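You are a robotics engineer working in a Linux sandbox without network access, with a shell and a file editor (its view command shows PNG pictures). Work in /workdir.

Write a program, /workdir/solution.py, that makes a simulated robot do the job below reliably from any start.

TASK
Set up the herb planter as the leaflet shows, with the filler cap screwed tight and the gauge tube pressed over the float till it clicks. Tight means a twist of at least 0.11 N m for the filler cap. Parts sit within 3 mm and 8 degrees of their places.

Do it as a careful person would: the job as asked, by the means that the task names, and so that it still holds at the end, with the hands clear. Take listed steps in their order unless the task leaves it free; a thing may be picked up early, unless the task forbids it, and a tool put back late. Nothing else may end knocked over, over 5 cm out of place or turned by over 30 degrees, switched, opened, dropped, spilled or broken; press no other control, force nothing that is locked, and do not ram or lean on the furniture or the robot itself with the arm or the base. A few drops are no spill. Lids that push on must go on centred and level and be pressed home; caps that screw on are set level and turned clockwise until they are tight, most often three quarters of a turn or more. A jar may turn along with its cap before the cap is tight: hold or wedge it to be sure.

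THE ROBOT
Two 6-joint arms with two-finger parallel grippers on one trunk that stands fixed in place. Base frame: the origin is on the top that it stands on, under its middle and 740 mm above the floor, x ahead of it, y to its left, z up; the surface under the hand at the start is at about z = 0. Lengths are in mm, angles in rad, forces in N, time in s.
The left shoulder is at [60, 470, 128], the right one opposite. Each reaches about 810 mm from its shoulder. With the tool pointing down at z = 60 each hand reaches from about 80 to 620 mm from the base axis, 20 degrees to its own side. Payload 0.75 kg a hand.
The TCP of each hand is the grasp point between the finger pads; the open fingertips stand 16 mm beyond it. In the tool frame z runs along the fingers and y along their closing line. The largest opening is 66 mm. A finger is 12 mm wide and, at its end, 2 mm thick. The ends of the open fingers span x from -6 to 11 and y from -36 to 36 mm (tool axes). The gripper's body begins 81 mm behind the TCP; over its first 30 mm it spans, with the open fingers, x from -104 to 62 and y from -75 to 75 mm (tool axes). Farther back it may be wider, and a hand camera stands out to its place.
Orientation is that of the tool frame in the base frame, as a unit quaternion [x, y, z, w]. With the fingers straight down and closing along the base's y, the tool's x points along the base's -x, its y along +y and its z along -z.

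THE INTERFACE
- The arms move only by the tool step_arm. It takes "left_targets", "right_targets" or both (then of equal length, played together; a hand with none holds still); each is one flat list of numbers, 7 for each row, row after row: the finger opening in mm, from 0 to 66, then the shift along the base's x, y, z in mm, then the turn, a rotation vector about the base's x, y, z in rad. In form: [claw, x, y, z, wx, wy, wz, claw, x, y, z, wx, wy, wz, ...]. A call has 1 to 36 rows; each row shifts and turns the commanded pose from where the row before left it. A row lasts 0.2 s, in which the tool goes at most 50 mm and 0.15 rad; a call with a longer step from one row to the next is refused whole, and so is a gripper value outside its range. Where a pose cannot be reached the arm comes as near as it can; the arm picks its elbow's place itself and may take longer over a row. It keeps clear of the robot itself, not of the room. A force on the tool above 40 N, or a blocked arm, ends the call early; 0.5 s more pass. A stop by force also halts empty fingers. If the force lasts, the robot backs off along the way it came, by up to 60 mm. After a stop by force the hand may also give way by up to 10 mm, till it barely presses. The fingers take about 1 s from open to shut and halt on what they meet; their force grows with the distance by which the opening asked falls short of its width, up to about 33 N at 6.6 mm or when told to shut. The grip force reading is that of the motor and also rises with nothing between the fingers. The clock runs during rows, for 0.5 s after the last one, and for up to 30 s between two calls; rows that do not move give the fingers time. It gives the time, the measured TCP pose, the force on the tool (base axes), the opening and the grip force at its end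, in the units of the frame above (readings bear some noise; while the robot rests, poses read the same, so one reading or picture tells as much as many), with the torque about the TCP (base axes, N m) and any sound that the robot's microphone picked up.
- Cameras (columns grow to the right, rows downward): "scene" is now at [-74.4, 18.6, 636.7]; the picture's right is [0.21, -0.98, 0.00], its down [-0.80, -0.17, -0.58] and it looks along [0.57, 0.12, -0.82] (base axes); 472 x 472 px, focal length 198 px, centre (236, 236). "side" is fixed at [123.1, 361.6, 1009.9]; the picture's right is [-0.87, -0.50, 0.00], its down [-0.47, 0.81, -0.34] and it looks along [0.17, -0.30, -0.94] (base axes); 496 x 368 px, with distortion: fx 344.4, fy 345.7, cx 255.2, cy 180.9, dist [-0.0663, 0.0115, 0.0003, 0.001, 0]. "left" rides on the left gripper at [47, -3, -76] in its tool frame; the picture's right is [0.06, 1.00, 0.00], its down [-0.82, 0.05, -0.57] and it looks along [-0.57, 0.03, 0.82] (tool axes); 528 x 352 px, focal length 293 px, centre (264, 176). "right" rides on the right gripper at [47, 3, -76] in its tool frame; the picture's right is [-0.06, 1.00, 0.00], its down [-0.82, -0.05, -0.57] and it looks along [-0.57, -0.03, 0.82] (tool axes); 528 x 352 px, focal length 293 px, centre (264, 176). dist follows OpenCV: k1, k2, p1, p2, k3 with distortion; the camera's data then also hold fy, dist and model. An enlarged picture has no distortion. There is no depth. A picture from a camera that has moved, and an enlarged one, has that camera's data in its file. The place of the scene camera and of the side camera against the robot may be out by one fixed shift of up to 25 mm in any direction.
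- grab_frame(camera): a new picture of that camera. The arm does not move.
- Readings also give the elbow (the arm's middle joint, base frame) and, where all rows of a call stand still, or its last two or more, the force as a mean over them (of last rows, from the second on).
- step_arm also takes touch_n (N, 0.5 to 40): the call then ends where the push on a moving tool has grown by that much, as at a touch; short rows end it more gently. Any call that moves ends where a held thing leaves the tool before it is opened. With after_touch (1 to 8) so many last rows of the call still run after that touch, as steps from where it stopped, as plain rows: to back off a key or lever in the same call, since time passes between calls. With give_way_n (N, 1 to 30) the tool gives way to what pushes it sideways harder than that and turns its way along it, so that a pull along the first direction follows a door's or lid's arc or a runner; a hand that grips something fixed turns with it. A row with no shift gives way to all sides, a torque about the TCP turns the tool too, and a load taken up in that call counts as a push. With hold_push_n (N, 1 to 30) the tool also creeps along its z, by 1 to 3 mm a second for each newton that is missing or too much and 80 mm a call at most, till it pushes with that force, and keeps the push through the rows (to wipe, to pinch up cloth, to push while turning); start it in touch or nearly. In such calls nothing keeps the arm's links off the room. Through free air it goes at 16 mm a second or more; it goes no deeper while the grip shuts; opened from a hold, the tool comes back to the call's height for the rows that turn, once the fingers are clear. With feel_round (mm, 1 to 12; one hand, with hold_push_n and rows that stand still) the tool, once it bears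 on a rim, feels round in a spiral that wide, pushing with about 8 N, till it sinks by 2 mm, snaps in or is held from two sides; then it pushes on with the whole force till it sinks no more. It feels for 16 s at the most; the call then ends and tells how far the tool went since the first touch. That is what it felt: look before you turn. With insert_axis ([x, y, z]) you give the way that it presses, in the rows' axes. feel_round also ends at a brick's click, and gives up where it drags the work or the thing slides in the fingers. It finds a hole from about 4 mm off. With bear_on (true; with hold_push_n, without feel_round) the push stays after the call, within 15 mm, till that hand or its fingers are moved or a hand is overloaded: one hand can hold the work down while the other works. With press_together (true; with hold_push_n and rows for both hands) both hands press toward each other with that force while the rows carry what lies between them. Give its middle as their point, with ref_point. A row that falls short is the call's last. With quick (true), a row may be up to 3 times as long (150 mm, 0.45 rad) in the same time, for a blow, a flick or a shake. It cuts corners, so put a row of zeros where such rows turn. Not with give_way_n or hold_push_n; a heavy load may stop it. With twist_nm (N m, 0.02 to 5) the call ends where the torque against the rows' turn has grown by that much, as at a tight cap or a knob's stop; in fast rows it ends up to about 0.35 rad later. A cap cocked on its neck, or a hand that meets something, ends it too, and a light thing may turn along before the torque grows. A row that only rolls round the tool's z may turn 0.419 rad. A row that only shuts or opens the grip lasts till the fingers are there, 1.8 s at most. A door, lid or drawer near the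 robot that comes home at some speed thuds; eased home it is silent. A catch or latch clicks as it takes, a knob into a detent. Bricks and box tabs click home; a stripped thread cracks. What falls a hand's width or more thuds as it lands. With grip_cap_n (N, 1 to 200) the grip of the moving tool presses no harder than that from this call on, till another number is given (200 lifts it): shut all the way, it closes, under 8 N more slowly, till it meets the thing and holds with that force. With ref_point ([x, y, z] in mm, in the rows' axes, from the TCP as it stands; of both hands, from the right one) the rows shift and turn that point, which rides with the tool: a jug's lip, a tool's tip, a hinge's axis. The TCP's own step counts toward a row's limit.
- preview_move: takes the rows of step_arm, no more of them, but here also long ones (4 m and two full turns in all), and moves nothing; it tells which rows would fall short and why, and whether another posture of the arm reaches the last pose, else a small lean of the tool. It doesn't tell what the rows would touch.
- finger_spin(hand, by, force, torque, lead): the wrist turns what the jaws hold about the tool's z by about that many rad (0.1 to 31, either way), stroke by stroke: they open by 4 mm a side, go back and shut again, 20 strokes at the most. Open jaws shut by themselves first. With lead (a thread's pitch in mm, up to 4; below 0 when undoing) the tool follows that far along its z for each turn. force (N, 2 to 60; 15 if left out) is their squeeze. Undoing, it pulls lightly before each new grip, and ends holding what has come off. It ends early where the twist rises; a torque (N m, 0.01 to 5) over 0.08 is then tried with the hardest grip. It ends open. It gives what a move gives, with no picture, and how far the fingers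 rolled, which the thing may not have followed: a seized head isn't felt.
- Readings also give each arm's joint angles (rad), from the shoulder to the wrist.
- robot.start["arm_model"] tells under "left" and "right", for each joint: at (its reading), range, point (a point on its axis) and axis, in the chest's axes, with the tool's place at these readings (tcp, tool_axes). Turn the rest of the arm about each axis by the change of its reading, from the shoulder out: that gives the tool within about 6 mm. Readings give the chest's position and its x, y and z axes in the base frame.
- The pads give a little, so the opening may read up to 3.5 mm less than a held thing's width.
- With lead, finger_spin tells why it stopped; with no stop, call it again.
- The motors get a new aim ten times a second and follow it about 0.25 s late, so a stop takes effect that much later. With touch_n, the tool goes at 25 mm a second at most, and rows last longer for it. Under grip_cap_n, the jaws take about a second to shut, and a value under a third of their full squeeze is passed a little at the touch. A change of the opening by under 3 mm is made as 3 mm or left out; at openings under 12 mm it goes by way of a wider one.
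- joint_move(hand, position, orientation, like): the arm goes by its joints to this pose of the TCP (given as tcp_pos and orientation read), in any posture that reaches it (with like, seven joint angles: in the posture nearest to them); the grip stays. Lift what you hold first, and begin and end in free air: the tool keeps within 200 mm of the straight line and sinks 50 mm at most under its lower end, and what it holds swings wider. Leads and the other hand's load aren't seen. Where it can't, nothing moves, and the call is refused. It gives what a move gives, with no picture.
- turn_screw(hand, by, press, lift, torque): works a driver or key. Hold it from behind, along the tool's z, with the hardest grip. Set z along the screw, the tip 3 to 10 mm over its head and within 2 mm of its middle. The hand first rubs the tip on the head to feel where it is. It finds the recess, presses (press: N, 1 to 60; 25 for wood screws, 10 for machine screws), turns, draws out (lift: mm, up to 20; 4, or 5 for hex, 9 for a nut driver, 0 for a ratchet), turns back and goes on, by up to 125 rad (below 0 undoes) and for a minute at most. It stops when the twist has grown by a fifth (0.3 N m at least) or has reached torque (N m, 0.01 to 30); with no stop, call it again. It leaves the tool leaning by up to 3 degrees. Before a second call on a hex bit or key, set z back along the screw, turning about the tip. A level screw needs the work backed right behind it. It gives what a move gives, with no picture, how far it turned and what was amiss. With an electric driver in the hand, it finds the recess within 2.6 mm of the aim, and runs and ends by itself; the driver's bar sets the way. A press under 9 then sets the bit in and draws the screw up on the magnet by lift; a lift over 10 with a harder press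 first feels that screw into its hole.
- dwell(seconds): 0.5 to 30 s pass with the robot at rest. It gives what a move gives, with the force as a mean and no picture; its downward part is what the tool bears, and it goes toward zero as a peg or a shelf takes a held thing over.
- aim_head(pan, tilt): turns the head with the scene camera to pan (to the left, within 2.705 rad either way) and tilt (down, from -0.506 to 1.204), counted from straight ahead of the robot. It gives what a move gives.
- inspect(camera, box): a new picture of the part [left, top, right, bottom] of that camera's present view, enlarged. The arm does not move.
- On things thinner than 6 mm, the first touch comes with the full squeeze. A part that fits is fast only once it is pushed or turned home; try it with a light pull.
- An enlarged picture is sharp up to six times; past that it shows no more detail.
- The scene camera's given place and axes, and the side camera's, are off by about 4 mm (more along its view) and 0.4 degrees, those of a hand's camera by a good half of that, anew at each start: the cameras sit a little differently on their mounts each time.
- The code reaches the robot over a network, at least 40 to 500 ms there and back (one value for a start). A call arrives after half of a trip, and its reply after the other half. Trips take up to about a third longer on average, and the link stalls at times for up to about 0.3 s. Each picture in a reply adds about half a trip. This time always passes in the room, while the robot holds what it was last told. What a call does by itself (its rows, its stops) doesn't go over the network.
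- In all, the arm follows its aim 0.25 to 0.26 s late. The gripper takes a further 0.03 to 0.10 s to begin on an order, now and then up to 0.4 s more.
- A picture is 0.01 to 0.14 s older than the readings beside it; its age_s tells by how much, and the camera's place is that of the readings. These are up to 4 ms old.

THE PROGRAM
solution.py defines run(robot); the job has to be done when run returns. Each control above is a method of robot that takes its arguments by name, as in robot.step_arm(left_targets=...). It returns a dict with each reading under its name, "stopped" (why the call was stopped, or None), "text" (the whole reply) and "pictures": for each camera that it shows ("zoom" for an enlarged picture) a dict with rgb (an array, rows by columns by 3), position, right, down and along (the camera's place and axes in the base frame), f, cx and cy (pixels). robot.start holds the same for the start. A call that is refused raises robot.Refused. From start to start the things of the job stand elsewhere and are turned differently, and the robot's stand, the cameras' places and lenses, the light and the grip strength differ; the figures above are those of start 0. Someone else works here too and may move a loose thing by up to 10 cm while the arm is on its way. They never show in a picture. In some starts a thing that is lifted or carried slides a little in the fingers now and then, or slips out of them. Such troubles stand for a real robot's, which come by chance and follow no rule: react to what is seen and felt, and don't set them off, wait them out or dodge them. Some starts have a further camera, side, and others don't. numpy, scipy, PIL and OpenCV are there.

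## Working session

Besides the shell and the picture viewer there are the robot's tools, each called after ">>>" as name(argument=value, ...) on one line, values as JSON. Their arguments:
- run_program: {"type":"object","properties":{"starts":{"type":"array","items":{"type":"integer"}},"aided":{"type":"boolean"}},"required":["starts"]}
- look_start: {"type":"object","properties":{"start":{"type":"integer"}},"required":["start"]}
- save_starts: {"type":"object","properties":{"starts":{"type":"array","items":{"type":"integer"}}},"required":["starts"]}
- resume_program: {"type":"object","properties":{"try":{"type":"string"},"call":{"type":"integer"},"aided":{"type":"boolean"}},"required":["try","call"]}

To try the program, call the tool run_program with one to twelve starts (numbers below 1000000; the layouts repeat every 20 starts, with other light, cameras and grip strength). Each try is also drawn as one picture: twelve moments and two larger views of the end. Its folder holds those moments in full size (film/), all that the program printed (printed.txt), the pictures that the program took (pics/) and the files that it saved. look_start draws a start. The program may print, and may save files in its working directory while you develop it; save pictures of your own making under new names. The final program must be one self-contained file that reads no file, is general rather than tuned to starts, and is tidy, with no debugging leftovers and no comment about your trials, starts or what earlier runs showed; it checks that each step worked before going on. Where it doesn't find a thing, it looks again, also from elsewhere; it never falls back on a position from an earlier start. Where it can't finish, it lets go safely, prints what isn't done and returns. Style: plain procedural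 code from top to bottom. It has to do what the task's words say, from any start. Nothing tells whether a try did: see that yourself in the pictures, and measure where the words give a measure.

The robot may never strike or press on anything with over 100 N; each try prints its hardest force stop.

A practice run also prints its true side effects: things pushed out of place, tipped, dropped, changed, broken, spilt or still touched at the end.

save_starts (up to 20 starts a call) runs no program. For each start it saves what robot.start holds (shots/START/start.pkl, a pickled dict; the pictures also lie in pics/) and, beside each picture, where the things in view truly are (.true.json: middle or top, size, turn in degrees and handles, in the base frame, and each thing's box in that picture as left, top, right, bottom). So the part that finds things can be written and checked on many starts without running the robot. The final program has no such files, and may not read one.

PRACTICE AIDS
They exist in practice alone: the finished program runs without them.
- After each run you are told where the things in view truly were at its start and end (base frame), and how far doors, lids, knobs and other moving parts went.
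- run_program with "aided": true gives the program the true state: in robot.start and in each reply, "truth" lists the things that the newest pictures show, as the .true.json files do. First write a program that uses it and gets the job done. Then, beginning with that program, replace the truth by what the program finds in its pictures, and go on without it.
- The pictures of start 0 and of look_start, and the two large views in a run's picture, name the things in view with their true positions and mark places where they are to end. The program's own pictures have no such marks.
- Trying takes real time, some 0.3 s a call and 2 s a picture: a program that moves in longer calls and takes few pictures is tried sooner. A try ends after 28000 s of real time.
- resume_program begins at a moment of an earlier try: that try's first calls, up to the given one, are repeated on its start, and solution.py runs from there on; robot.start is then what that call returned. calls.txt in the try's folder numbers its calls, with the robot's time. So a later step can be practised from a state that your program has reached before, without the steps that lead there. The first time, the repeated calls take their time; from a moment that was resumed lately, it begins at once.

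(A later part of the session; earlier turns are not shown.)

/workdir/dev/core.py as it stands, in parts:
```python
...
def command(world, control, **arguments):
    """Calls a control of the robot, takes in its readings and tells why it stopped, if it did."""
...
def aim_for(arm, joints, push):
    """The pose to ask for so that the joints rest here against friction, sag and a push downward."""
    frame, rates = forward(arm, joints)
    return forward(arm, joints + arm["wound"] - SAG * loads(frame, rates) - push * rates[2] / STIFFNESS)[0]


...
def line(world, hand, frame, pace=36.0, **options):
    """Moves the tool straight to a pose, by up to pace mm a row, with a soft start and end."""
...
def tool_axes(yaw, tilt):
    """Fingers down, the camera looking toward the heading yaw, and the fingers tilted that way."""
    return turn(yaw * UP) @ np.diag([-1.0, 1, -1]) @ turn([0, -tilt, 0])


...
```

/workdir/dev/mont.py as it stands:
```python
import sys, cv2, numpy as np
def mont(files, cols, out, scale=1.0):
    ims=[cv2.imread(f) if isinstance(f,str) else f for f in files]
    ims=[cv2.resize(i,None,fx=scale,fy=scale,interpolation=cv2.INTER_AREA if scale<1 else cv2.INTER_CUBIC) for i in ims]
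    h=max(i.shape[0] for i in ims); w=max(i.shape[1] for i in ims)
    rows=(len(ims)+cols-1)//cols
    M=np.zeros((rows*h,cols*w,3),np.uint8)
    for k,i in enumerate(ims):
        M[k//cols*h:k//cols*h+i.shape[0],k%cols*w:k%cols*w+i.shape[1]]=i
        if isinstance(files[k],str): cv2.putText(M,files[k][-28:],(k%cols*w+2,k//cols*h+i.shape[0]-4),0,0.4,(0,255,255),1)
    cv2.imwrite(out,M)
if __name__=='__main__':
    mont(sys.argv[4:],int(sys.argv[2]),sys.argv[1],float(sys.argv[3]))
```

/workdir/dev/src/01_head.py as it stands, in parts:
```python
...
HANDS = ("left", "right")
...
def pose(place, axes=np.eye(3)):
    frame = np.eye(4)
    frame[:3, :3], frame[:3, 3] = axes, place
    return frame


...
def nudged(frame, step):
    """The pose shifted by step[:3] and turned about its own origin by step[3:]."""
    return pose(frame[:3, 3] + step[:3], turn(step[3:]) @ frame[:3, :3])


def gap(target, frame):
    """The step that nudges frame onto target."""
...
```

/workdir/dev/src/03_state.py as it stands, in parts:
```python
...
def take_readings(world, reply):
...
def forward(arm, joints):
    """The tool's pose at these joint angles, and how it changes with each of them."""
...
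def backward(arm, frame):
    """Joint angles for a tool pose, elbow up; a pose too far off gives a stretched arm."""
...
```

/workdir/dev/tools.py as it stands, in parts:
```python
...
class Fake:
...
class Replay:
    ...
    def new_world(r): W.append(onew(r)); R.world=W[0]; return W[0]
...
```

```bash
cd /workdir && cat dev/src/07_plan.py dev/src/08_handle.py dev/t2.py dev/log.py dev/build.sh; cat dev/rp.py dev/show.py dev/tools.py
```

```text
# ---------------------------------------------------------------- choosing grips

def grip_pose(thing, yaw, tilt):
    """The tool's pose in a thing's axes when it grips that thing."""
    axes = tool_axes(yaw, tilt)
    lowest = min(axes[2] @ (-3, 0, FINGERTIP), axes[2] @ (7, 0, FINGERTIP + 1))
    return pose([*-axes[:2] @ PAD, thing["hold"] - lowest], axes)


def grip_width(thing, grip):
    return 37.0 if thing["kind"] == "marker" and abs(grip[0, 1]) > 0.7 else thing["width"]


def obstacles(world, hand, thing, near):
    """Points on all that a hand has to stay clear of, near a place, while it handles a thing."""
    others = [other for other in world["things"].values() if other is not thing and other["pose"] is not None]
    others += [gripper(world, other) for other in HANDS if other != hand]
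    points = [apply(thing_pose(world, other), np.vstack([part["corners"] for part in other["pieces"]])[::2])
              for other in others]
    points = np.vstack(points + [lathe((50, 40), *((25, z) for z in range(80, 400, 40)))[::4]])
    return points[length((points - near)[:, :2]) < 230]


def strain(world, hand, frames, solids, points):
    """How near a hand comes to its limits or to obstacles at these poses; infinite where it can't be."""
    arm, worst = world["arms"][hand], 0.0
    corners = np.vstack([solid["corners"] for solid in solids[:1] + solids[2:4] + solids[5:]])
    for frame in frames:
        joints = backward(arm, frame) - world["state"][arm["slots"][OFFSET]]
        room = min(joint_room(arm, joints), 2.9 - abs(joints[5]))
        if room < 0.1:
            return np.inf
        local = apply(inverse(frame), points)
        clear = min((local @ solid["planes"][:, :3].T + solid["planes"][:, 3]).max(1).min(initial=40) for solid in solids)
        clear = min(clear, apply(frame, corners)[:, 2].min() - 20)
        if clear < 1:
            return np.inf
        worst = max(worst, 0.2 / min(room, 0.6) + 5 / min(clear, 15) + 0.1 * abs(joints[5]))
    return worst


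def backed_off(frame, distance):
    return shifted(frame, -distance * frame[:3, 2])


def rise_of(thing, seat):
    """How far over a seat a thing has to come before it goes down."""
    return thing["entry"] - thing["home"] if seat["on"] == "planter" else 15.0 * seat["holder"]


def seat_pose(world, seat, yaw=0.0):
    frame = seat["pose"] @ upright((0, 0, 0), yaw)
    return thing_pose(world, world["things"]["planter"]) @ frame if seat["on"] == "planter" else frame


def best_turn(world, hand, thing, grip, seat):
    """The least strain with which a thing, gripped so, is set on a seat, and its turn there."""
    points = obstacles(world, hand, thing, seat_pose(world, seat)[:3, 3])
    points = points[points[:, 2] > (DECK + 1 if seat["on"] == "planter" else 0)]
    solids = gripper_shape(grip_width(thing, grip) + 10)
    options = []
    for yaw in np.radians(range(0, 360, 180 if thing["kind"] == "marker" else 15)):
        frame = seat_pose(world, seat, yaw) @ grip
        over = shifted(frame, (rise_of(thing, seat) + 12) * UP)
        high = raised(world, hand, over, length(grip[:3, 3]))
        options.append((strain(world, hand, [over, frame, high], solids, points) + length(gap(high, over)[:2]) / 15, yaw))
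    return min(options)


def plan_carry(world, thing, hand, seat, frame):
    """The least strain with which a hand brings a thing from a pose to a seat, and the grip for it."""
    points = obstacles(world, hand, thing, frame[:3, 3])
    points = points[points[:, 2] > (DECK + 1 if thing["on"] == "planter" else 0)]
    best = np.inf, None
    for tilt in (0.0,) if thing["kind"] == "cap" else (0.0, 0.15, 0.3, 0.45, 0.6):
        for yaw in np.radians(range(0, 360, 90 if thing["kind"] == "marker" else 15)):
            grip = grip_pose(thing, yaw, tilt)
            if yaw == 0 or thing["kind"] == "marker":
                placing = best_turn(world, hand, thing, grip, seat)[0] + 6 * (tilt - 0.1) ** 2
                placing += 0.5 * (grip_width(thing, grip) != thing["width"])
                solids = gripper_shape(min(grip_width(thing, grip) + 22, OPEN))
            if placing < best[0]:
                frames = [shifted(frame @ grip, 45 * UP), frame @ grip, backed_off(frame @ grip, 55)]
                cost = placing + strain(world, hand, frames, solids, points)
                best = (cost, grip) if cost < best[0] else best
    return best


def free_spot(world, thing):
    """A seat on the bare table that both hands reach."""
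    spots = grid(np.eye(3)[:2], 200, 10) + [300, 0, 0]
    room = np.minimum(free_of_things(world, thing, spots) - 65, length(spots) - 175)
    room = np.minimum(room, length((spots[:, None] - world["tray spots"])[..., :2]).min(1) - 120)
    reach = np.max([length(spots - arm["shoulder"]) for arm in world["arms"].values()], 0)
    return dict(on=None, holder=False, pose=pose(spots[np.argmin(reach - 10 * np.minimum(room, 0))]))


def plan_route(world, thing, seat):
    """Hand, grip and seat of the next carry: straight to the seat, or to where the other hand takes over."""
    frame, spot = thing_pose(world, thing), free_spot(world, thing)
    routes = [(*plan_carry(world, thing, hand, seat, frame), hand, seat) for hand in HANDS]
    if thing["kind"] != "marker" and min(route[0] for route in routes) > 3.0:
        for hand, other in (HANDS, HANDS[::-1]):
            cost, grip = plan_carry(world, thing, hand, spot, frame)
            if cost < np.inf:
                routes.append((cost + plan_carry(world, thing, other, seat, spot["pose"])[0], grip, hand, spot))
    cost, grip, hand, seat = min(routes, key=lambda route: route[0])
    if cost == np.inf:
        raise Trouble("no grip brings it to its place")
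    return hand, grip, seat


# ---------------------------------------------------------------- picking and placing

def look_at(world, camera, thing, slack=0.0):
    radius = max(thing["radius"], thing["height"] / 2) + 18 + slack
    return see(world, take_view(world, camera, middle_of(world, thing), radius), thing, slack)


def pick(world, hand, thing, grip):
    arm, width = world["arms"][hand], grip_width(thing, grip)
    arm["grip"] = OPEN
    travel(world, hand, backed_off(thing_pose(world, thing) @ grip, 55))
    if not look_at(world, hand, thing, 8):
        raise Trouble("it is not where it was")
    arm["grip"] = min(width + 22, OPEN)
    settle(world, hand, backed_off(thing_pose(world, thing) @ grip, 27), within=1.5)
    settle(world, hand, thing_pose(world, thing) @ grip, within=0.8)
    if not look_at(world, hand, thing):
        raise Trouble("it is not between the fingers")
    settle(world, hand, thing_pose(world, thing) @ grip, within=0.7)
    held = inverse(tool_pose(world, hand)) @ thing_pose(world, thing)
    set_grip(world, hand, 0, thing["force"])
    if not width - 4 < arm["opening"] < width + 2.5:
        raise Trouble("the fingers did not close on it")
    assume(world, thing, hand, held, [0.8, 0.8, 0.6, 0.015, 0.02, 0.015])
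    line(world, hand, shifted(tool_pose(world, hand), 30 * UP), pace=8)
    thing["in_holder"] = False
    look_at(world, hand, thing)


def watch(world, hand, thing, seat, cameras):
    """Looks at a held thing over its seat; tells how many cameras saw it."""
    seen = 0
    for camera in cameras:
        view = take_view(world, camera, thing_pose(world, thing)[:3, 3] + 10 * UP, 60 if camera == hand else 85)
        if seat["on"] == "planter":
            see(world, view, world["things"]["planter"])
        seen += see(world, view, thing)
    return seen


def place(world, hand, thing, seat):
    cost, yaw = best_turn(world, hand, thing, inverse(own_pose(world, thing)), seat)
    if cost == np.inf:
        raise Trouble("the hand can't set it down as it is held")

    def over(height):
        return shifted(seat_pose(world, seat, yaw), height * UP) @ inverse(own_pose(world, thing))

    rise = rise_of(thing, seat)
    travel(world, hand, over(rise + 12))
    watch(world, hand, thing, seat, ["scene", HANDS[hand == "left"], hand])
    settle(world, hand, over(rise + 4), own_pose(world, thing)[:3, 3])
    watch(world, hand, thing, seat, [hand])
    settle(world, hand, over(rise + 2), own_pose(world, thing)[:3, 3], 0.4)
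    if thing["kind"] == "tube" and seat["on"]:
        settle(world, hand, over(COLLAR_TOP + 3 - thing["home"]), own_pose(world, thing)[:3, 3], 0.4)
        watch(world, hand, thing, seat, [hand])
        settle(world, hand, over(COLLAR_TOP + 2 - thing["home"]), own_pose(world, thing)[:3, 3], 0.4)
    line(world, hand, over(0), pace=4, push=2.0)
    watch(world, hand, thing, seat, [HANDS[hand == "left"], hand])


def release(world, hand, thing, seat):
    arm = world["arms"][hand]
    frame = thing_pose(world, thing)
    if seat["on"] == "planter":
        frame = inverse(thing_pose(world, world["things"]["planter"])) @ frame
    set_grip(world, hand, arm["opening"] + 12)
    assume(world, thing, seat["on"], frame, [1.5, 1.5, 1.5, 0.03, 0.03, 0.03])
    line(world, hand, backed_off(tool_pose(world, hand), 50), pace=12)
    set_grip(world, hand, OPEN)
    look_at(world, hand, thing)
    look_at(world, HANDS[hand == "left"] if seat["on"] else "scene", thing)


def seat_of(thing):
    k = thing["kind"]; first, *rest = thing["name"].split()
    xy = NECK if k == "cap" else COLLAR if k in ("float", "tube") else (BAYS[int(rest[0]) - 1], HOLE_Y) if k == "cloche" else (BAYS[COLOURS.index(first)], SLOT_Y if k == "marker" else HOLE_Y)
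    return dict(on="planter", holder=False, pose=pose([*xy, thing["home"]]))
def run(robot):
    world = new_world(robot); T = world["things"]
    survey(world)
    for hand in HANDS:
        calibrate(world, hand)
    busy = None
    for name in ["cap", "yellow pot", "yellow marker", "cloche 3", "float", "tube"]:
        thing = T[name]
        try:
            while thing["on"] != "planter":
                hand, grip, seat = plan_route(world, thing, seat_of(thing))
                print(name, hand, seat["on"], "tilt %.2f" % np.arccos(-grip[2, 2]))
                if busy not in (None, hand): park(world, busy)
                busy = hand
                pick(world, hand, thing, grip)
                place(world, hand, thing, seat)
                print("  foot z %.1f width %.1f" % (thing_pose(world, thing)[2, 3], world["arms"][hand]["opening"]))
                if seat["on"] and name == "cap":
                    command(world, "finger_spin", hand=hand, by=12, force=15, torque=0.17, lead=2.5)
                    print(world["reply"]["text"][:300])
                if seat["on"] and name == "tube":
                    set_grip(world, hand, 0, 200); q = world["arms"][hand]["joints"]
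                    for push in (6, 12, 18, 24, 30, 0):
                        st = drive(world, hand, [q] * 4, push); r = world["reply"]
                        print("  push", push, st, r[hand + "_wrist_force"], thing_pose(world, thing)[:3, 3].round(1), ((world["arms"][hand]["joints"] - q) * 1e3).round(), [l for l in r["text"].split("\n") if "click" in l])
                release(world, hand, thing, seat)
                print("  rests", own_pose(world, thing)[:3, 3].round(1), "lean %.1f" % np.degrees(lean(thing_pose(world, thing))))
        except Trouble as e:
            print("TROUBLE", name, e)
            if thing["on"] in HANDS: return
            set_grip(world, hand, OPEN)
    park(world, busy)


# ---- dev only: logging
import pickle, traceback
class Logger:
    def __init__(s, robot):
        s.robot, s.start, s.Refused, s.log = robot, robot.start, robot.Refused, []
    def __getattr__(s, name):
        def call(**k):
            try:
                r = getattr(s.robot, name)(**k)
            except s.robot.Refused as e:
                s.log.append((name, k, str(e))); raise
            s.log.append((name, k, dict(r, pictures={c: {a: b for a, b in p.items() if a != "rgb"} for c, p in r.get("pictures", {}).items()})))
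            return r
        return call
job = run
def run(robot):
    L = Logger(robot)
    try:
        job(L)
    except Exception:
        print(traceback.format_exc())
    pickle.dump(dict(start=robot.start, log=L.log), open("log.pkl", "wb"))
#!/bin/bash
# build.sh [dev tail file]: concatenates dev/src into solution.py (plus an optional dev-only tail)
cd /workdir; cat dev/src/*.py > dev/core.py; cat dev/core.py $@ > solution.py; python3 -m py_compile solution.py
"""rp.py rundir from to [calls to draw, e.g. 80:cap 82:planter] ; env SRC=solution.py replays the current code"""
from tools import *
import os
d=sys.argv[1]; d=d if d.startswith('runs') else 'runs/%03d_start%s'%(int(d.split('_')[0]),d.split('_')[1])
want=[(int(a.split(':')[0]),(a+':').split(':')[1]) for a in sys.argv[4:]]
ns,w,recs=replay(d,os.environ.get('SRC'),rng=(int(sys.argv[2]),int(sys.argv[3])),stop=max([int(sys.argv[3])]+[n for n,_ in want]))
for r in recs: r['world']['robot']=None
pickle.dump(recs,open('/tmp/last.pkl','wb'))
"""show.py cols scale call.. : overlays from the last rp.py"""
from tools import *
import os
recs=pickle.load(open('/tmp/last.pkl','rb')); ims=[]
for a in sys.argv[3:]:
    rs=[r for r in recs if r['n']==int(a.rstrip('r'))]; r=rs[-1]
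    im=draw(r['world'],r['view'],[] if a[-1]=='r' else [(x['thing'],x['frame']) for x in rs],float(sys.argv[2]),1.3); r['view']['cues'].clear()
    cv2.putText(im,'%s %s'%(a,r['view']['camera']),(3,15),0,.5,(0,255,255),1); ims.append(im)
mont(ims,int(sys.argv[1]),'/tmp/m.png')
import os; os.environ['OMP_NUM_THREADS']=os.environ['OPENBLAS_NUM_THREADS']='1'
import sys,pickle,json,glob,re; sys.path.insert(0,'/workdir/dev')
import numpy as np, cv2
import core; from core import *
from mont import mont
if os.path.exists('/tmp/m.png'): os.remove('/tmp/m.png')
np.set_printoptions(precision=2,suppress=True,linewidth=200)
class Fake:
    def __init__(s,start): s.start=start
def mkview(pic,cam): return dict(pic,camera=cam,cues={})
def draw(world,view,items,scale=2,gain=1.3):
    im=cv2.resize(np.clip(view['rgb'][:,:,::-1]*gain,0,255).astype('u1'),None,fx=scale,fy=scale,interpolation=cv2.INTER_CUBIC)
    for thing,frame in items:
        tr=outline(view,thing,frame,screens_for(world,view['camera'],thing))
        if not tr: continue
        off,st,_,sc=edges_near(world,view,tr,frame,.8); good=(st>.35)&(np.abs(off)<1.5*sc+.3)
        for u,g in zip(pixels(view,apply(frame,np.vstack([t[1] for t in tr]))),good):
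            cv2.circle(im,tuple(int(v) for v in((u+.5)*scale-.5)*16),int(10*scale),(0,255,0) if g else (255,0,255),-1,cv2.LINE_AA,4)
    return im
def shapefit(make,G,obs,its=6,sd=3.):
    """obs: dicts(world,view,thing,frame,prior,arg,screens); make(G,arg)->pieces"""
    K=list(G); G0=dict(G)
    for o in obs: o.setdefault('f0',o['frame'])
    for it in range(its):
        H=np.eye(len(K))/sd**2; b=H@np.array([G0[k]-G[k] for k in K]); cache={}; sup=[]; groups={}
        for o in obs:
            a=o.get('arg')
            if a not in cache: cache[a]=[make(G,a)]+[make({**G,k:G[k]+.02},a) for k in K]
            th=dict(o['thing'],pieces=cache[a][0]); F=o['frame']; v=o['view']
            tr=outline(v,th,F,o['screens'])
            if not tr: continue
            P=np.vstack([t[1] for t in tr]); N=np.vstack([t[2] for t in tr]); eye=inverse(F)[:3,3]
            full=[np.vstack([piece_outline(p,F,eye)[0] for p in ps if p['cue']]) for ps in cache[a]]
            idx=np.argmin(length(P[:,None]-full[0]),1); u=pixels(v,apply(F,P))
            Jg=np.array([((pixels(v,apply(F,f[idx]))-u)*N).sum(1)/.02 for f in full[1:]]).T
            reach=[2.5,2,1.5,1.2,.8][min(it,4)]
            off,st,rates,sc=edges_near(o['world'],v,tr,F,reach); sg=sc
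            w=np.clip(2*st-.6,0,1)/(1+(off/(sg*reach*2))**2)**2/sg**2*(np.abs(Jg).max(1)<4*v['f']/apply(F,P)[:,2])
            Jc=np.c_[rates[:,:6],Jg]; A=Jc.T@(Jc*w[:,None]); y=Jc.T@(w*off); sup.append(np.mean((st>.35)&(np.abs(off)<1.5*sg))); o['sup']=sup[-1]
            g=o.get('group',id(o))
            if g not in groups:
                S=np.linalg.inv(o['prior']); A[:6,:6]+=S; y[:6]-=S@gap(F,o['f0']); groups[g]=[[o],A,y]
            else: groups[g][0].append(o); groups[g][1]+=A; groups[g][2]+=y
        for _,A,y in groups.values():
            X=A[6:,:6]@np.linalg.inv(A[:6,:6]); H+=A[6:,6:]-X@A[:6,6:]; b+=y[6:]-X@y[:6]
        x=np.linalg.solve(H,b)
        for os_,A,y in groups.values():
            F=nudged(os_[0]['frame'],np.linalg.solve(A[:6,:6],y[:6]-A[:6,6:]@x))
            for o in os_: o['frame']=F
        for k,d in zip(K,x): G[k]+=d
    s=np.sqrt(np.diag(np.linalg.inv(H)))
    print(len(sup),'support',np.round(np.mean(sup),2),' '.join(f'{k}={G[k]:.2f}({e:.2f})' for k,e in zip(K,s)))
    return G
def loadpic(path):
    j=json.load(open(path.replace('.png','.json'))); j['rgb']=cv2.imread(path)[:,:,::-1].copy(); return j
def truths(s):
    out={}
    for f in glob.glob(f'/workdir/shots/{s}/pics/*.true.json'):
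        T=json.load(open(f)); T=T['things'] if isinstance(T,dict) else T
        for t in T: out[(t['name'],*t['centre'])]=t
    return list(out.values())
def errs(w,T):
    out=[]
    for n,t in w['things'].items():
        if t['pose'] is None: out.append(n+' MISSING'); continue
        c=[x for x in T if x['name'].endswith(t['kind']) and (n.split()[0] not in COLOURS or n.split()[0] in x['name'])]
        if c:
            m=middle_of(w,t); x=min(c,key=lambda x:length(m-x['centre'])); out.append('%s %s'%(n,'%.0f,%.0f,%.1f'%(*(m-x['centre'])[:2],thing_pose(w,t)[2,3])))
    return '; '.join(out)
def overlay(w,v,scale=1,gain=1.3):
    return draw(w,v,[(t,seen_from(w,v['camera'],t,w['state'])[0]) for t in w['things'].values() if t['pose'] is not None],scale,gain)
class End(BaseException): pass
class Replay:
    class Refused(Exception): pass
    def __init__(s,d):
        D=pickle.load(open(d+'/log.pkl','rb')); s.start,s.log,s.d,s.n=D['start'],D['log'],d,0
        s.files=[f for f in sorted(glob.glob(d+'/pics/*.png'),key=lambda f:int(f.split('/')[-1].split('_')[0])) if '/000_' not in f]; s.truth={}; s.skips=0
    def __getattr__(s,name):
        def call(**k):
            if s.n<len(s.log) and name=='step_arm' and s.log[s.n][0]!=name and s.skips<40:
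                s.skips+=1; return dict(s.world['reply'],stopped=None)
            while s.n<len(s.log) and name!='step_arm' and s.log[s.n][0]=='step_arm' and s.skips<40:
                s.skips+=1; take_readings(s.world,s.log[s.n][2]); s.n+=1
            if s.n>=len(s.log) or s.log[s.n][0]!=name: raise End(f'diverged at {s.n} {name} of {len(s.log)}')
            r=s.log[s.n][2]; s.n+=1
            if isinstance(r,str): raise s.Refused(r)
            r=dict(r,pictures={c:dict(p,file=s.files[0],rgb=cv2.imread(s.files.pop(0))[:,:,::-1].copy()) for c,p in r['pictures'].items()})
            if r.get('truth'): s.truth=r['truth']
            return r
        return call
def replay(d,src=None,quiet=False,rng=(0,1e9),stop=None):
    """re-runs a try's program on its log; returns ns, world, records (one per see)"""
    import copy
    code=open(src or d+'/solution.py').read().split('# ---- dev only: logging')[0]; ns={}; exec(code,ns); R=Replay(d); recs=[]; W=[]; R.log=R.log[:stop]
    on=lambda: not quiet and rng[0]<=R.n<=rng[1]
    ofit,osee,onew=ns['fit_near'],ns['see'],ns['new_world']; fits=[]; last=[None]
    def new_world(r): W.append(onew(r)); R.world=W[0]; return W[0]
    def fit_near(*a,**k): fits.append(ofit(*a,**k)); return fits[-1]
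    def see(w,v,t,*a,**k):
        fits.clear(); c=v['camera']; f0=ns['seen_from'](w,c,t,w['state'])[0]; ok=osee(w,v,t,*a,**k); f1=ns['seen_from'](w,c,t,w['state'])[0]
        snap=dict(w,state=w['state'].copy(),cov=None,white=dict(w['white']),things={n:dict(x) for n,x in w['things'].items()},arms={n:dict(x) for n,x in w['arms'].items()})
        recs.append(dict(n=R.n,world=snap,view=dict(v,cues={}),thing=dict(t),frame=f1,before=f0,ok=ok,fit=fits[-1] if fits else None,truth=R.truth))
        if on() and (any(fits) or t['on'] or 'zoom' in v['file']):
            if last[0]!=v['file']: print('\n%d %s:'%(R.n,c),end=''); last[0]=v['file']
            print(' %s%s %s %.1fmm |'%('' if ok else 'NO ',t['name'].replace(' marker','M').replace(' pot','P'),'/'.join('-' if f is None else '%.2f s%.0f'%(f['support'],f.get('surprise',-1)) for f in fits),length(f1[:3,3]-f0[:3,3])),end='')
            if 'hold' in t and ('zoom' in v['file'] or t['on']):
                c=[x for x in R.truth if x['name'].endswith(t['kind'])]; m=ns['middle_of'](w,t); P=ns['thing_pose'](w,t); print(' z%.1f l%.1f'%(P[2,3],np.degrees(lean(P))),end='')
                loc=apply(inverse(ns['thing_pose'](w,w['things']['planter'])),P[:3,3])
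                if abs(loc[0])<150 and abs(loc[1])<60: print(' at',loc[:2].round(1),end='')
                if c: x=min(c,key=lambda x:length(m-x['centre'])); print(' err',(m-x['centre']).round(1),'tilt',x.get('tilt'),end='')
        return ok
    ns.update(new_world=new_world,fit_near=fit_near,see=see,print=lambda *a,**k: on() and print('\n%d>>'%R.n,*a,end=''))
    try: ns['run'](R)
    except End as e: print('\nEND',e)
    if not quiet or R.skips: print('\nskips',R.skips)
    return ns,W[0],recs
def recpic(r,scale=1,gain=1.3,key='frame'):
    im=draw(r['world'],r['view'],[(r['thing'],r[key])],scale,gain); r['view']['cues'].clear()
    cv2.putText(im,'%d %s %s'%(r['n'],r['view']['camera'],r['ok']),(3,15),0,.5,(0,255,255),1); return im
```

```bash
cd /workdir && cat > dev/a.py <<'E'
from tools import *
D=pickle.load(open('runs/010_start12/log.pkl','rb')); L=D['log']
print(L[74][2]['text']); print(L[74][2].keys())
for i,(n,k,r) in enumerate(L):
    t=r['text']
    for l in t.split('\n'):
        if not re.match(r'(left|right)_|time_s|chest|head pan',l) and n not in('inspect','grab_frame'): print(i,n,l[:150]) if not l.startswith('Moved') and i<12 or any(w in l.lower() for w in('click','sound','thud','heard','micro')) else None
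E
python3 dev/a.py | head -70
```

```text
time_s: 156.9
left_tcp_pos: [335.0, 457.4, 250.4]
left_orientation: [0.713, 0.657, -0.175, 0.173]
left_wrist_force: [0.2, 1.3, 1.2]
left_mean force: [0.29, 0.09, 1.11]
left_moment: [-0.03, 0.09, -0.03]
left_width: 65.9
left_grip_force: 0.1
left_joint angles: [-0.288, -0.223, 0.0, 1.82, 0.473, 1.705, -1.916]
left_elbow: [52.0, 468.1, 434.0]
right_tcp_pos: [327.2, -48.6, 80.1]
right_orientation: [0.693, 0.721, 0.012, 0.028]
right_wrist_force: [1.8, 1.9, -0.8]
right_mean force: [0.48, 1.39, -0.12]
right_moment: [-0.01, 0.0, 0.0]
right_width: 59.5
right_grip_force: 0.0
right_joint angles: [1.03, 0.543, 0.0, 1.281, -0.061, 1.307, 2.576]
right_elbow: [165.9, -294.0, 353.9]
right joints allow a turn about the tool's z of: [0.349, -5.585]
chest position: [0.2, -0.1, 128.1]
chest axes: [[1.0, 0.0, 0.0], [0.0, 1.0, 0.0], [0.0, 0.0, 1.0]]
head pan, tilt: [0.099, 1.127]
dict_keys(['stopped', 'text', 'time_s', 'left_tcp_pos', 'left_orientation', 'left_wrist_force', 'left_mean force', 'left_moment', 'left_width', 'left_grip_force', 'left_joint angles', 'left_elbow', 'right_tcp_pos', 'right_orientation', 'right_wrist_force', 'right_mean force', 'right_moment', 'right_width', 'right_grip_force', 'right_joint angles', 'right_elbow', "right joints allow a turn about the tool's z of", 'chest position', 'chest axes', 'head pan, tilt', 'truth', 'pictures'])
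0 step_arm left joints allow a turn about the tool's z of: [0.873, -5.061]
1 step_arm right joints allow a turn about the tool's z of: [5.061, -0.873]
10 step_arm left joints allow a turn about the tool's z of: [2.967, -3.142]
```

```bash
cd /workdir && cat > dev/b.py <<'E'
from tools import *
D=pickle.load(open(sys.argv[1]+'/log.pkl','rb')); L=D['log']
w=new_world(Fake(D['start']))
cmd={h:forward(w['arms'][h],w['arms'][h]['joints'])[0] for h in HANDS}
lo,hi=int(sys.argv[2]),int(sys.argv[3])
np.set_printoptions(precision=1)
for i,(n,k,r) in enumerate(L):
    if isinstance(r,str): continue
    q0={h:w['arms'][h]['joints'] for h in HANDS}
    take_readings(w,r)
    for h in HANDS:
        if h+'_targets' in k:
            rows=np.reshape(k[h+'_targets'],(-1,7)); a=w['arms'][h]
            c0=cmd[h]
            for x in rows: cmd[h]=nudged(cmd[h],x[1:])
            if lo<=i<=hi:
                print(i,h[0],len(rows),'cmd',gap(cmd[h],c0)[:3],'got',gap(forward(a,a['joints'])[0],forward(a,q0[h])[0])[:3],'dcmd',((backward(a,cmd[h])-backward(a,c0))*1e3).round().astype(int),'dq',((a['joints']-q0[h])*1e3).round().astype(int),'lag',((backward(a,cmd[h])-a['joints'])*1e3).round().astype(int),'F',np.round(r[h+'_wrist_force']).astype(int), r['stopped'] or '')
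    if lo<=i<=hi and n!='step_arm': print(i,n,k.get('camera',''))
E
python3 dev/b.py runs/010_start12 172 186;python3 dev/b.py runs/010_start12 252 264
```

```text
Traceback (most recent call last):
  File "/workdir/dev/b.py", line 10, in <module>
    take_readings(w,r)
    ~~~~~~~~~~~~~^^^^^
  File "/workdir/dev/core.py", line 237, in take_readings
    joints = np.array(reply[hand + "_joint angles"])[JOINTS] * arm["signs"]
                      ~~~~~^^^^^^^^^^^^^^^^^^^^^^^^
KeyError: 'left_joint angles'
Traceback (most recent call last):
  File "/workdir/dev/b.py", line 10, in <module>
    take_readings(w,r)
    ~~~~~~~~~~~~~^^^^^
  File "/workdir/dev/core.py", line 237, in take_readings
    joints = np.array(reply[hand + "_joint angles"])[JOINTS] * arm["signs"]
                      ~~~~~^^^^^^^^^^^^^^^^^^^^^^^^
KeyError: 'left_joint angles'
```

```bash
cd /workdir && cat > dev/a.py <<'E'
from tools import *
for d in ('12','14'):
  D=pickle.load(open(f'runs/010_start{d}/log.pkl','rb')); L=D['log']
  for i,(n,k,r) in enumerate(L):
    t=r['text']
    if n in('inspect','grab_frame'): continue
    for l in t.split('\n'):
        if not re.match(r'(left|right)_(tcp|orie|wrist|mean|moment|width|grip|joint|elbow)|time_s|chest|head pan|(left|right) joints allow',l): print(i,n,l[:350])
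    if n=='finger_spin': print(k,r['stopped'],list(r.keys())[:6],r['right_width'],r['right_joint angles'],L[i-3][2].get('right_joint angles'), r['time_s'], L[i-3][2].get('time_s'))
E
python3 dev/a.py | head -70; sed -i 's/^    take_readings(w,r)/    if "left_width" in r: take_readings(w,r)/' dev/b.py; python3 dev/b.py runs/010_start12 172 186;python3 dev/b.py runs/010_start12 252 264
```

```text
73 finger_spin fingers rolled: 12.008
73 finger_spin strokes: 5
{'hand': 'right', 'by': 12, 'force': 15, 'torque': 0.17, 'lead': 2.5} None ['stopped', 'text', 'time_s', 'left_tcp_pos', 'left_orientation', 'left_wrist_force'] 47.7 [1.03, 0.543, 0.0, 1.281, -0.061, 1.307, 2.576] [1.028, 0.536, 0.0, 1.295, -0.061, 1.279, 0.035] 155.8 110.8
172 l 2 cmd [-0.4 -0.4  0.6] got [-1.   0.4 -0.2] dcmd [-1 -1  0  0 -1  0] dq [-2 -5  9  4 -7  0] lag [ -5 -26  -1   5  -2  -3] F [ 2 -4  1] 
173 l 2 cmd [ 3.5 -0.8 -3.6] got [-0.2 -0.4  0.3] dcmd [  5  18 -18  -3   9   0] dq [ 1  0  0 -4  0  0] lag [  0  -8 -18   5   8  -3] F [-1  1 -1] 
174 l 2 cmd [ 1.  -0.6  1.2] got [ 0.8 -1.2  2. ] dcmd [  1   4 -10   0   6   0] dq [ 0  1 -7  0  0  0] lag [  1  -5 -21   5  13  -3] F [-1  2 -2] 
175 inspect left
176 l 2 cmd [-0.9  1.9 -5.9] got [0.6 1.2 1. ] dcmd [ 1  4 11  0  0  1] dq [ 2  0 -4  0  7  2] lag [-1 -1 -7  5  6 -4] F [0 0 0] 
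177 l 2 cmd [-1.5 -2.8 -3.5] got [ 0.3 -0.2 -1.6] dcmd [ -6   4   5   0 -12  -9] dq [ 0  0  6  0 -9 -6] lag [-6  4 -8  5  2 -7] F [1 0 1] 
178 l 2 cmd [-1.   0.4 -2.6] got [-1.9 -0.6 -3.9] dcmd [-1  4  0  0  6 11] dq [-2  6  3 -3  1  6] lag [ -5   3 -11   8   7  -2] F [-2  2  0] 
179 l 2 cmd [ 5.5  1.1 13.7] got [ 3.  -0.   3.8] dcmd [  6 -17 -14   9   0  -7] dq [  2   1 -15   7   7   1] lag [ -1 -16 -10  10   0 -10] F [ 2  0 -1] 
180 l 2 cmd [-5.1 -1.3 -5.1] got [-0.1 -0.1 -3.9] dcmd [ -6  -2  20  -9 -11  -2] dq [ -1  -3  18   0 -21  -8] lag [ -6 -15  -9   1   9  -4] F [ 4 -3  2] 
181 l 7 cmd [ -0.8   1.1 -31.9] got [-1.  -3.  -0.9] dcmd [  0  31  51  -2 -49  23] dq [ -1 -11  26 -14 -40  24] lag [-5 27 16 13  0 -4] F [ 0  0 19] 
182 inspect right
183 inspect left
184 l 1 cmd [0. 0. 0.] got [ -1.9   4.1 -20. ] dcmd [0 0 0 0 0 0] dq [ 0 22 23  7 -3  2] lag [-5  4 -7  6  3 -6] F [-1  0  1] 
185 l 6 cmd [-0.  16.  61.6] got [-1.1 12.7 43.2] dcmd [ 20 -87 -62   2 120 -10] dq [ 14 -55 -55   5 112 -12] lag [  2 -27 -14   4  11  -5] F [ 2  0 -2] 
186 l 1 cmd [0. 0. 0.] got [0.5 0.2 2. ] dcmd [0 0 0 0 0 0] dq [ 2 -1 -5 -2  5  1] lag [  0 -26  -8   6   6  -6] F [ 2 -2 -1] 
252 r 2 cmd [-1.1  0.7  1.3] got [-0.3 -0.6  3.1] dcmd [ 0  1 -8  8  8 -2] dq [  0   0 -11   0  16   0] lag [    0   -17    63    -7   -81 -2545] F [-1 -2 -1] 
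253 r 2 cmd [-0.7  0.  -4.4] got [-1.   1.8 -0.6] dcmd [  0   2  10   3 -10  -1] dq [  0   0   2  10  -9 -10] lag [    0   -15    71   -14   -82 -2536] F [0 0 1] 
254 r 2 cmd [ 1.7 -1.7 -0.6] got [ 0.7 -0.9 -0.6] dcmd [  0   1   0 -13   5  13] dq [-1  0  2 -3  0  3] lag [    1   -14    68   -24   -78 -2526] F [-1 -1 -1] 
255 inspect right
256 r 2 cmd [-1.9  2.2 -1.8] got [ 1.2 -0.2 -2.2] dcmd [ 6  4  1 -4 -6  6] dq [ 0  6 -3 -7  2  9] lag [    7   -16    72   -20   -85 -2529] F [0 0 0] 
257 r 2 cmd [-2.7  0.1 12.5] got [-1.   0.5 -1. ] dcmd [  1 -27   7  10  -5  -9] dq [ 1  0  4  2 -4  0] lag [    7   -42    75   -12   -86 -2539] F [ 1  3 -1] 
258 r 2 cmd [-0.3 -0.1  0.3] got [0. 0. 0.] dcmd [ 0 -1  1  1  0 -4] dq [ 0  0  0  0  0 -2] lag [    7   -43    76   -11   -86 -2540] F [2 3 0] 
259 r 2 cmd [-0.3 -0.1  0.3] got [-1.3  0.2 -0.1] dcmd [ 0 -1  1  1  0 -1] dq [ 1  0  0  5  2 -3] lag [    6   -44    77   -15   -89 -2538] F [ 1  3 -1] 
260 r 2 cmd [ 1.9 -0.5  0.9] got [ 1.9 -0.3  1. ] dcmd [  0  -1   0 -11  -2   8] dq [ 0 -1  0 -9 -3  1] lag [    7   -44    77   -17   -87 -2531] F [ 2  4 -1] 
261 r 9 cmd [ -2.8   0.7 -44.8] got [ -4.8   0.4 -26.4] dcmd [  0  45  67  12 -78   4] dq [  5   3  83   5 -86   6] lag [    1    -2    61   -10   -79 -2534] F [1 0 2] 
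262 inspect left
263 inspect right
264 r 1 cmd [0. 0. 0.] got [-0.8  0.4 -0.7] dcmd [0 0 0 0 0 0] dq [-1  1  0  9  0 -2] lag [    3    -3    61   -19   -79 -2532] F [ 0 -1  1] 
```

```bash
cd /workdir && python3 dev/rp.py 10_12 160 190 | cut -c1-220 && python3 dev/show.py 2 1.4 175r 182r 183r 187r
```

```text
164 left: yellowM 0.82 s0 0.3mm | z34.8 l0.4 err [ 4.7 -0.9  0.8] tilt 1
168 scene: planter 0.99 s1 0.0mm | yellowM 0.95 s12 0.5mm | z76.7 l0.3 at [35.7 35.2] err [ 2.2 -2.2  0.7] tilt 0
169 right: planter 0.90 s3 0.1mm | yellowM 0.89 s10 0.1mm | z76.7 l0.3 at [35.7 35.3] err [ 2.3 -2.2  0.7] tilt 0
170 left: planter 0.92 s15 0.5mm | yellowM 0.78 s4 0.1mm | z76.8 l0.3 at [35.8 35.1] err [ 2.1 -2.3  0.8] tilt 0
176 left: planter 0.91 s0 0.2mm | yellowM 0.79 s8 0.1mm | z74.7 l0.3 at [35.9 36.9] err [ 1.6 -1.7 -0.3] tilt 0
183 right: planter 0.88 s3 0.1mm | yellowM 0.68 s28 1.2mm | z68.8 l1.7 at [40.5 37.1] err [ 1.3 -4.4 -0.2] tilt 2
184 left: planter 0.89 s41/0.89 s2 1.1mm | yellowM 0.73 s16 0.1mm | z68.8 l1.7 at [40.9 38.1] err [ 1.1 -4.3 -0.3] tilt 2
184>>   foot z 68.8 width 5.1
188 left: yellowM 0.78 s21 5.1mm | z66.7 l6.0 at [36.9 38.1] err [ 1.   0.7 10.5] tilt 0
189 right: yellowM 0.55 s24 5.1mm | z61.6 l3.4 at [36.7 37.9] err [ 1.8 -1.   5.6] tilt 0
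189>>   rests [36.7 37.9 61.7] lean 3.4
189>> cloche 3 right None tilt 0.15
END diverged at 190 step_arm of 190

skips 0Traceback (most recent call last):
  File "/workdir/dev/show.py", line 6, in <module>
    rs=[r for r in recs if r['n']==int(a.rstrip('r'))]; r=rs[-1]
                                                          ~~^^^^
IndexError: list index out of range
```

View /tmp/m.png

```text
The path /tmp/m.png does not exist. Please provide a valid path.
```

```bash
cd /workdir && python3 dev/show.py 3 1.2 169r 170r 176r 183r 184r 188r
```

```text
(no output)
```

View /tmp/m.png

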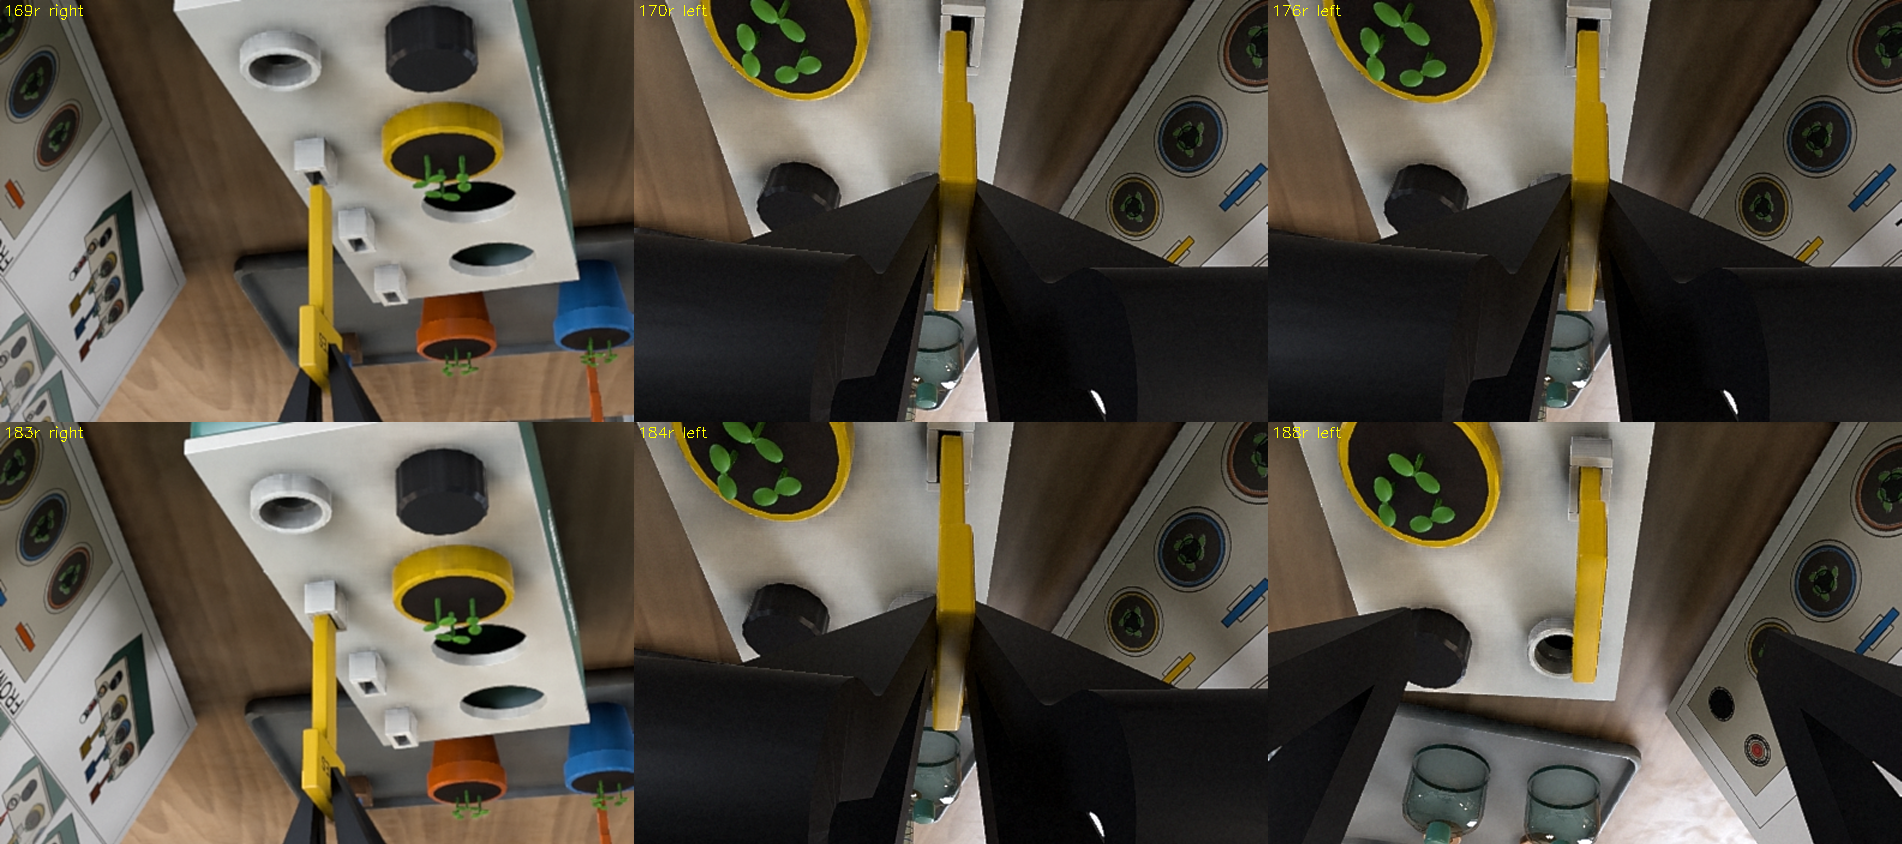

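```bash
cd /workdir && cat > dev/t3.py <<'E'


def run(robot):
    world = new_world(robot); A = world["arms"]
    for hand, y in zip(HANDS, (170, -170)):
        line(world, hand, pose((330, y, 215), tool_axes(-np.sign(y) * 0.7, 0.15)))
    cmd = {h: backward(A[h], aim_for(A[h], A[h]["joints"], 0)) for h in HANDS}
    rec = []
    def note(tag):
        r = world["reply"]
        rec.append((tag, r["time_s"], {h: (cmd[h].copy(), A[h]["joints"].copy(), np.r_[r.get(h + "_mean force", r[h + "_wrist_force"]), r[h + "_moment"]]) for h in HANDS}))
    def go(tag, steps):
        rows = {h: [] for h in HANDS}
        for s in steps:
            for h in HANDS:
                new = cmd[h] + s * 1e-3 * np.array([1, 1, -1, 1, 1, 1])
                rows[h] += [66.0, *gap(forward(A[h], new)[0], forward(A[h], cmd[h])[0])]; cmd[h] = new
        command(world, "step_arm", **{h + "_targets": [float(v) for v in rows[h]] for h in HANDS}); note(tag)
    def wait(tag, s):
        command(world, "dwell", seconds=s); note(tag)
    note("start"); wait("start", 5)
    for s in (40, -60, 12, 12, 12):
        go("step", [s])
        for t in (0.5, 0.5, 1, 2, 6): wait("step", t)
    for s in [2] * 8 + [-2] * 28 + [2] * 28:
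        go("stair", [s, 0, 0])
    for k in range(4):
        go("jump", [40 * (-1) ** k, 0, 0])
        amp = np.array([22, -19, 16, -13, 10, -8, 6, -4, 2, 0]) * (1 if k < 2 else -1)
        go("dither", list(np.diff(np.r_[0, amp])) + [0]); wait("dither", 2)
    import pickle; pickle.dump(rec, open("rec.pkl", "wb"))
E
dev/build.sh dev/t3.py dev/log.py
```

```text
(no output)
```

>>> run_program(starts=[12,14,3])

```text
start 12: the program ran to its end; ended at 188 s after 109 calls; force stops 0; side effects: none; picture: runs/011_start12/film.png
truly, at the start (base frame, mm): herb planter middle [334.0, 60.0, 35.0], turned -79.0 degrees; orange basil pot middle [314.0, 312.0, 35.0], turned -84.0 degrees; orange basil marker middle [220.0, 398.0, 45.0], turned -84.0 degrees; small cloche middle [420.0, -227.0, 37.0], turned -92.0 degrees; blue parsley pot middle [229.0, 304.0, 35.0], turned -84.0 degrees; blue parsley marker middle [389.0, 415.0, 45.0], turned -84.0 degrees; small cloche middle [335.0, -225.0, 37.0], turned -92.0 degrees; yellow chives pot middle [399.0, 320.0, 35.0], turned -84.0 degrees; yellow chives marker middle [305.0, 407.0, 45.0], turned -84.0 degrees; small cloche middle [250.0, -222.0, 37.0], turned -92.0 degrees; red-tipped float middle [332.0, -320.0, 35.0], turned -92.0 degrees; gauge tube middle [417.0, -322.0, 38.0], turned -92.0 degrees; filler cap middle [247.0, -317.0, 13.0], turned -92.0 degrees; grey parts tray middle [334.0, -265.0, 8.0], turned -92.0 degrees; grey parts tray middle [310.0, 352.0, 10.0], turned -84.0 degrees
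truly, at the end (base frame, mm): herb planter middle [334.0, 60.0, 35.0], turned -79.0 degrees; orange basil pot middle [314.0, 312.0, 35.0], turned -84.0 degrees; orange basil marker middle [220.0, 398.0, 45.0], turned -84.0 degrees; small cloche middle [420.0, -227.0, 37.0], turned -92.0 degrees; blue parsley pot middle [229.0, 304.0, 35.0], turned -84.0 degrees; blue parsley marker middle [389.0, 415.0, 45.0], turned -84.0 degrees; small cloche middle [335.0, -225.0, 37.0], turned -92.0 degrees; yellow chives pot middle [399.0, 320.0, 35.0], turned -84.0 degrees; yellow chives marker middle [305.0, 407.0, 45.0], turned -84.0 degrees; small cloche middle [250.0, -222.0, 37.0], turned -92.0 degrees; red-tipped float middle [332.0, -320.0, 35.0], turned -92.0 degrees; gauge tube middle [417.0, -322.0, 38.0], turned -92.0 degrees; filler cap middle [247.0, -317.0, 13.0], turned -92.0 degrees; grey parts tray middle [334.0, -265.0, 8.0], turned -92.0 degrees; planter leaflet middle [569.0, 79.0, 133.0], turned -92.0 degrees; grey parts tray middle [310.0, 352.0, 10.0], turned -84.0 degrees

start 14: the program ran to its end; ended at 191 s after 109 calls; force stops 0; side effects: none; picture: runs/011_start14/film.png
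truly, at the start (base frame, mm): herb planter middle [322.0, 120.0, 35.0], turned -4.0 degrees; orange basil pot middle [367.0, 350.0, 35.0], turned -89.0 degrees; orange basil marker middle [281.0, 444.0, 45.0], turned -89.0 degrees; small cloche middle [448.0, -188.0, 37.0], turned -87.0 degrees; blue parsley pot middle [282.0, 349.0, 35.0], turned -89.0 degrees; blue parsley marker middle [451.0, 446.0, 45.0], turned -89.0 degrees; small cloche middle [363.0, -193.0, 37.0], turned -87.0 degrees; yellow chives pot middle [452.0, 351.0, 35.0], turned -89.0 degrees; yellow chives marker middle [366.0, 445.0, 45.0], turned -89.0 degrees; small cloche middle [278.0, -198.0, 37.0], turned -87.0 degrees; red-tipped float middle [368.0, -288.0, 35.0], turned -87.0 degrees; gauge tube middle [453.0, -283.0, 38.0], turned -87.0 degrees; filler cap middle [284.0, -293.0, 13.0], turned -87.0 degrees; grey parts tray middle [366.0, 390.0, 10.0], turned -89.0 degrees; grey parts tray middle [365.0, -233.0, 8.0], turned -87.0 degrees; planter leaflet middle [633.0, 117.0, 133.0], turned -90.0 degrees
truly, at the end (base frame, mm): herb planter middle [322.0, 120.0, 35.0], turned -4.0 degrees; orange basil pot middle [367.0, 350.0, 35.0], turned -89.0 degrees; orange basil marker middle [281.0, 444.0, 45.0], turned -89.0 degrees; small cloche middle [448.0, -188.0, 37.0], turned -87.0 degrees; blue parsley pot middle [282.0, 349.0, 35.0], turned -89.0 degrees; blue parsley marker middle [451.0, 446.0, 45.0], turned -89.0 degrees; small cloche middle [363.0, -193.0, 37.0], turned -87.0 degrees; yellow chives pot middle [452.0, 351.0, 35.0], turned -89.0 degrees; yellow chives marker middle [366.0, 445.0, 45.0], turned -89.0 degrees; small cloche middle [278.0, -198.0, 37.0],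 turned -87.0 degrees; red-tipped float middle [368.0, -288.0, 35.0], turned -87.0 degrees; gauge tube middle [453.0, -283.0, 38.0], turned -87.0 degrees; filler cap middle [284.0, -293.0, 13.0], turned -87.0 degrees; grey parts tray middle [365.0, -233.0, 8.0], turned -87.0 degrees; grey parts tray middle [366.0, 390.0, 10.0], turned -89.0 degrees; planter leaflet middle [633.0, 117.0, 133.0], turned -90.0 degrees

start 3: the program ran to its end; ended at 179 s after 109 calls; force stops 0; side effects: none; picture: runs/011_start3/film.png
truly, at the start (base frame, mm): herb planter middle [387.0, 110.0, 35.0], turned -98.0 degrees; orange basil pot middle [368.0, 348.0, 35.0], turned -92.0 degrees; orange basil marker middle [286.0, 446.0, 45.0], turned -92.0 degrees; small cloche middle [445.0, -150.0, 37.0], turned -90.0 degrees; blue parsley pot middle [283.0, 351.0, 35.0], turned -92.0 degrees; blue parsley marker middle [456.0, 440.0, 45.0], turned -92.0 degrees; small cloche middle [360.0, -150.0, 37.0], turned -90.0 degrees; yellow chives pot middle [453.0, 345.0, 35.0], turned -92.0 degrees; yellow chives marker middle [371.0, 443.0, 45.0], turned -92.0 degrees; small cloche middle [275.0, -150.0, 37.0], turned -90.0 degrees; red-tipped float middle [360.0, -245.0, 35.0], turned -90.0 degrees; gauge tube middle [445.0, -245.0, 38.0], turned -90.0 degrees; filler cap middle [275.0, -245.0, 13.0], turned -90.0 degrees; planter leaflet middle [621.0, 138.0, 133.0], turned -88.0 degrees; grey parts tray middle [360.0, -190.0, 8.0], turned -90.0 degrees; grey parts tray middle [369.0, 388.0, 10.0], turned -92.0 degrees
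truly, at the end (base frame, mm): herb planter middle [387.0, 110.0, 35.0], turned -98.0 degrees; orange basil pot middle [368.0, 348.0, 35.0], turned -92.0 degrees; orange basil marker middle [286.0, 446.0, 45.0], turned -92.0 degrees; small cloche middle [445.0, -150.0, 37.0], turned -90.0 degrees; blue parsley pot middle [283.0, 351.0, 35.0], turned -92.0 degrees; blue parsley marker middle [456.0, 440.0, 45.0], turned -92.0 degrees; small cloche middle [360.0, -150.0, 37.0], turned -90.0 degrees; yellow chives pot middle [453.0, 345.0, 35.0], turned -92.0 degrees; yellow chives marker middle [371.0, 443.0, 45.0], turned -92.0 degrees; small cloche middle [275.0, -150.0, 37.0], turned -90.0 degrees; red-tipped float middle [360.0, -245.0, 35.0], turned -90.0 degrees; gauge tube middle [445.0, -245.0, 38.0], turned -90.0 degrees; filler cap middle [275.0, -245.0, 13.0], turned -90.0 degrees; grey parts tray middle [360.0, -190.0, 8.0], turned -90.0 degrees; grey parts tray middle [369.0, 388.0, 10.0], turned -92.0 degrees; planter leaflet middle [621.0, 138.0, 133.0], turned -88.0 degrees
```

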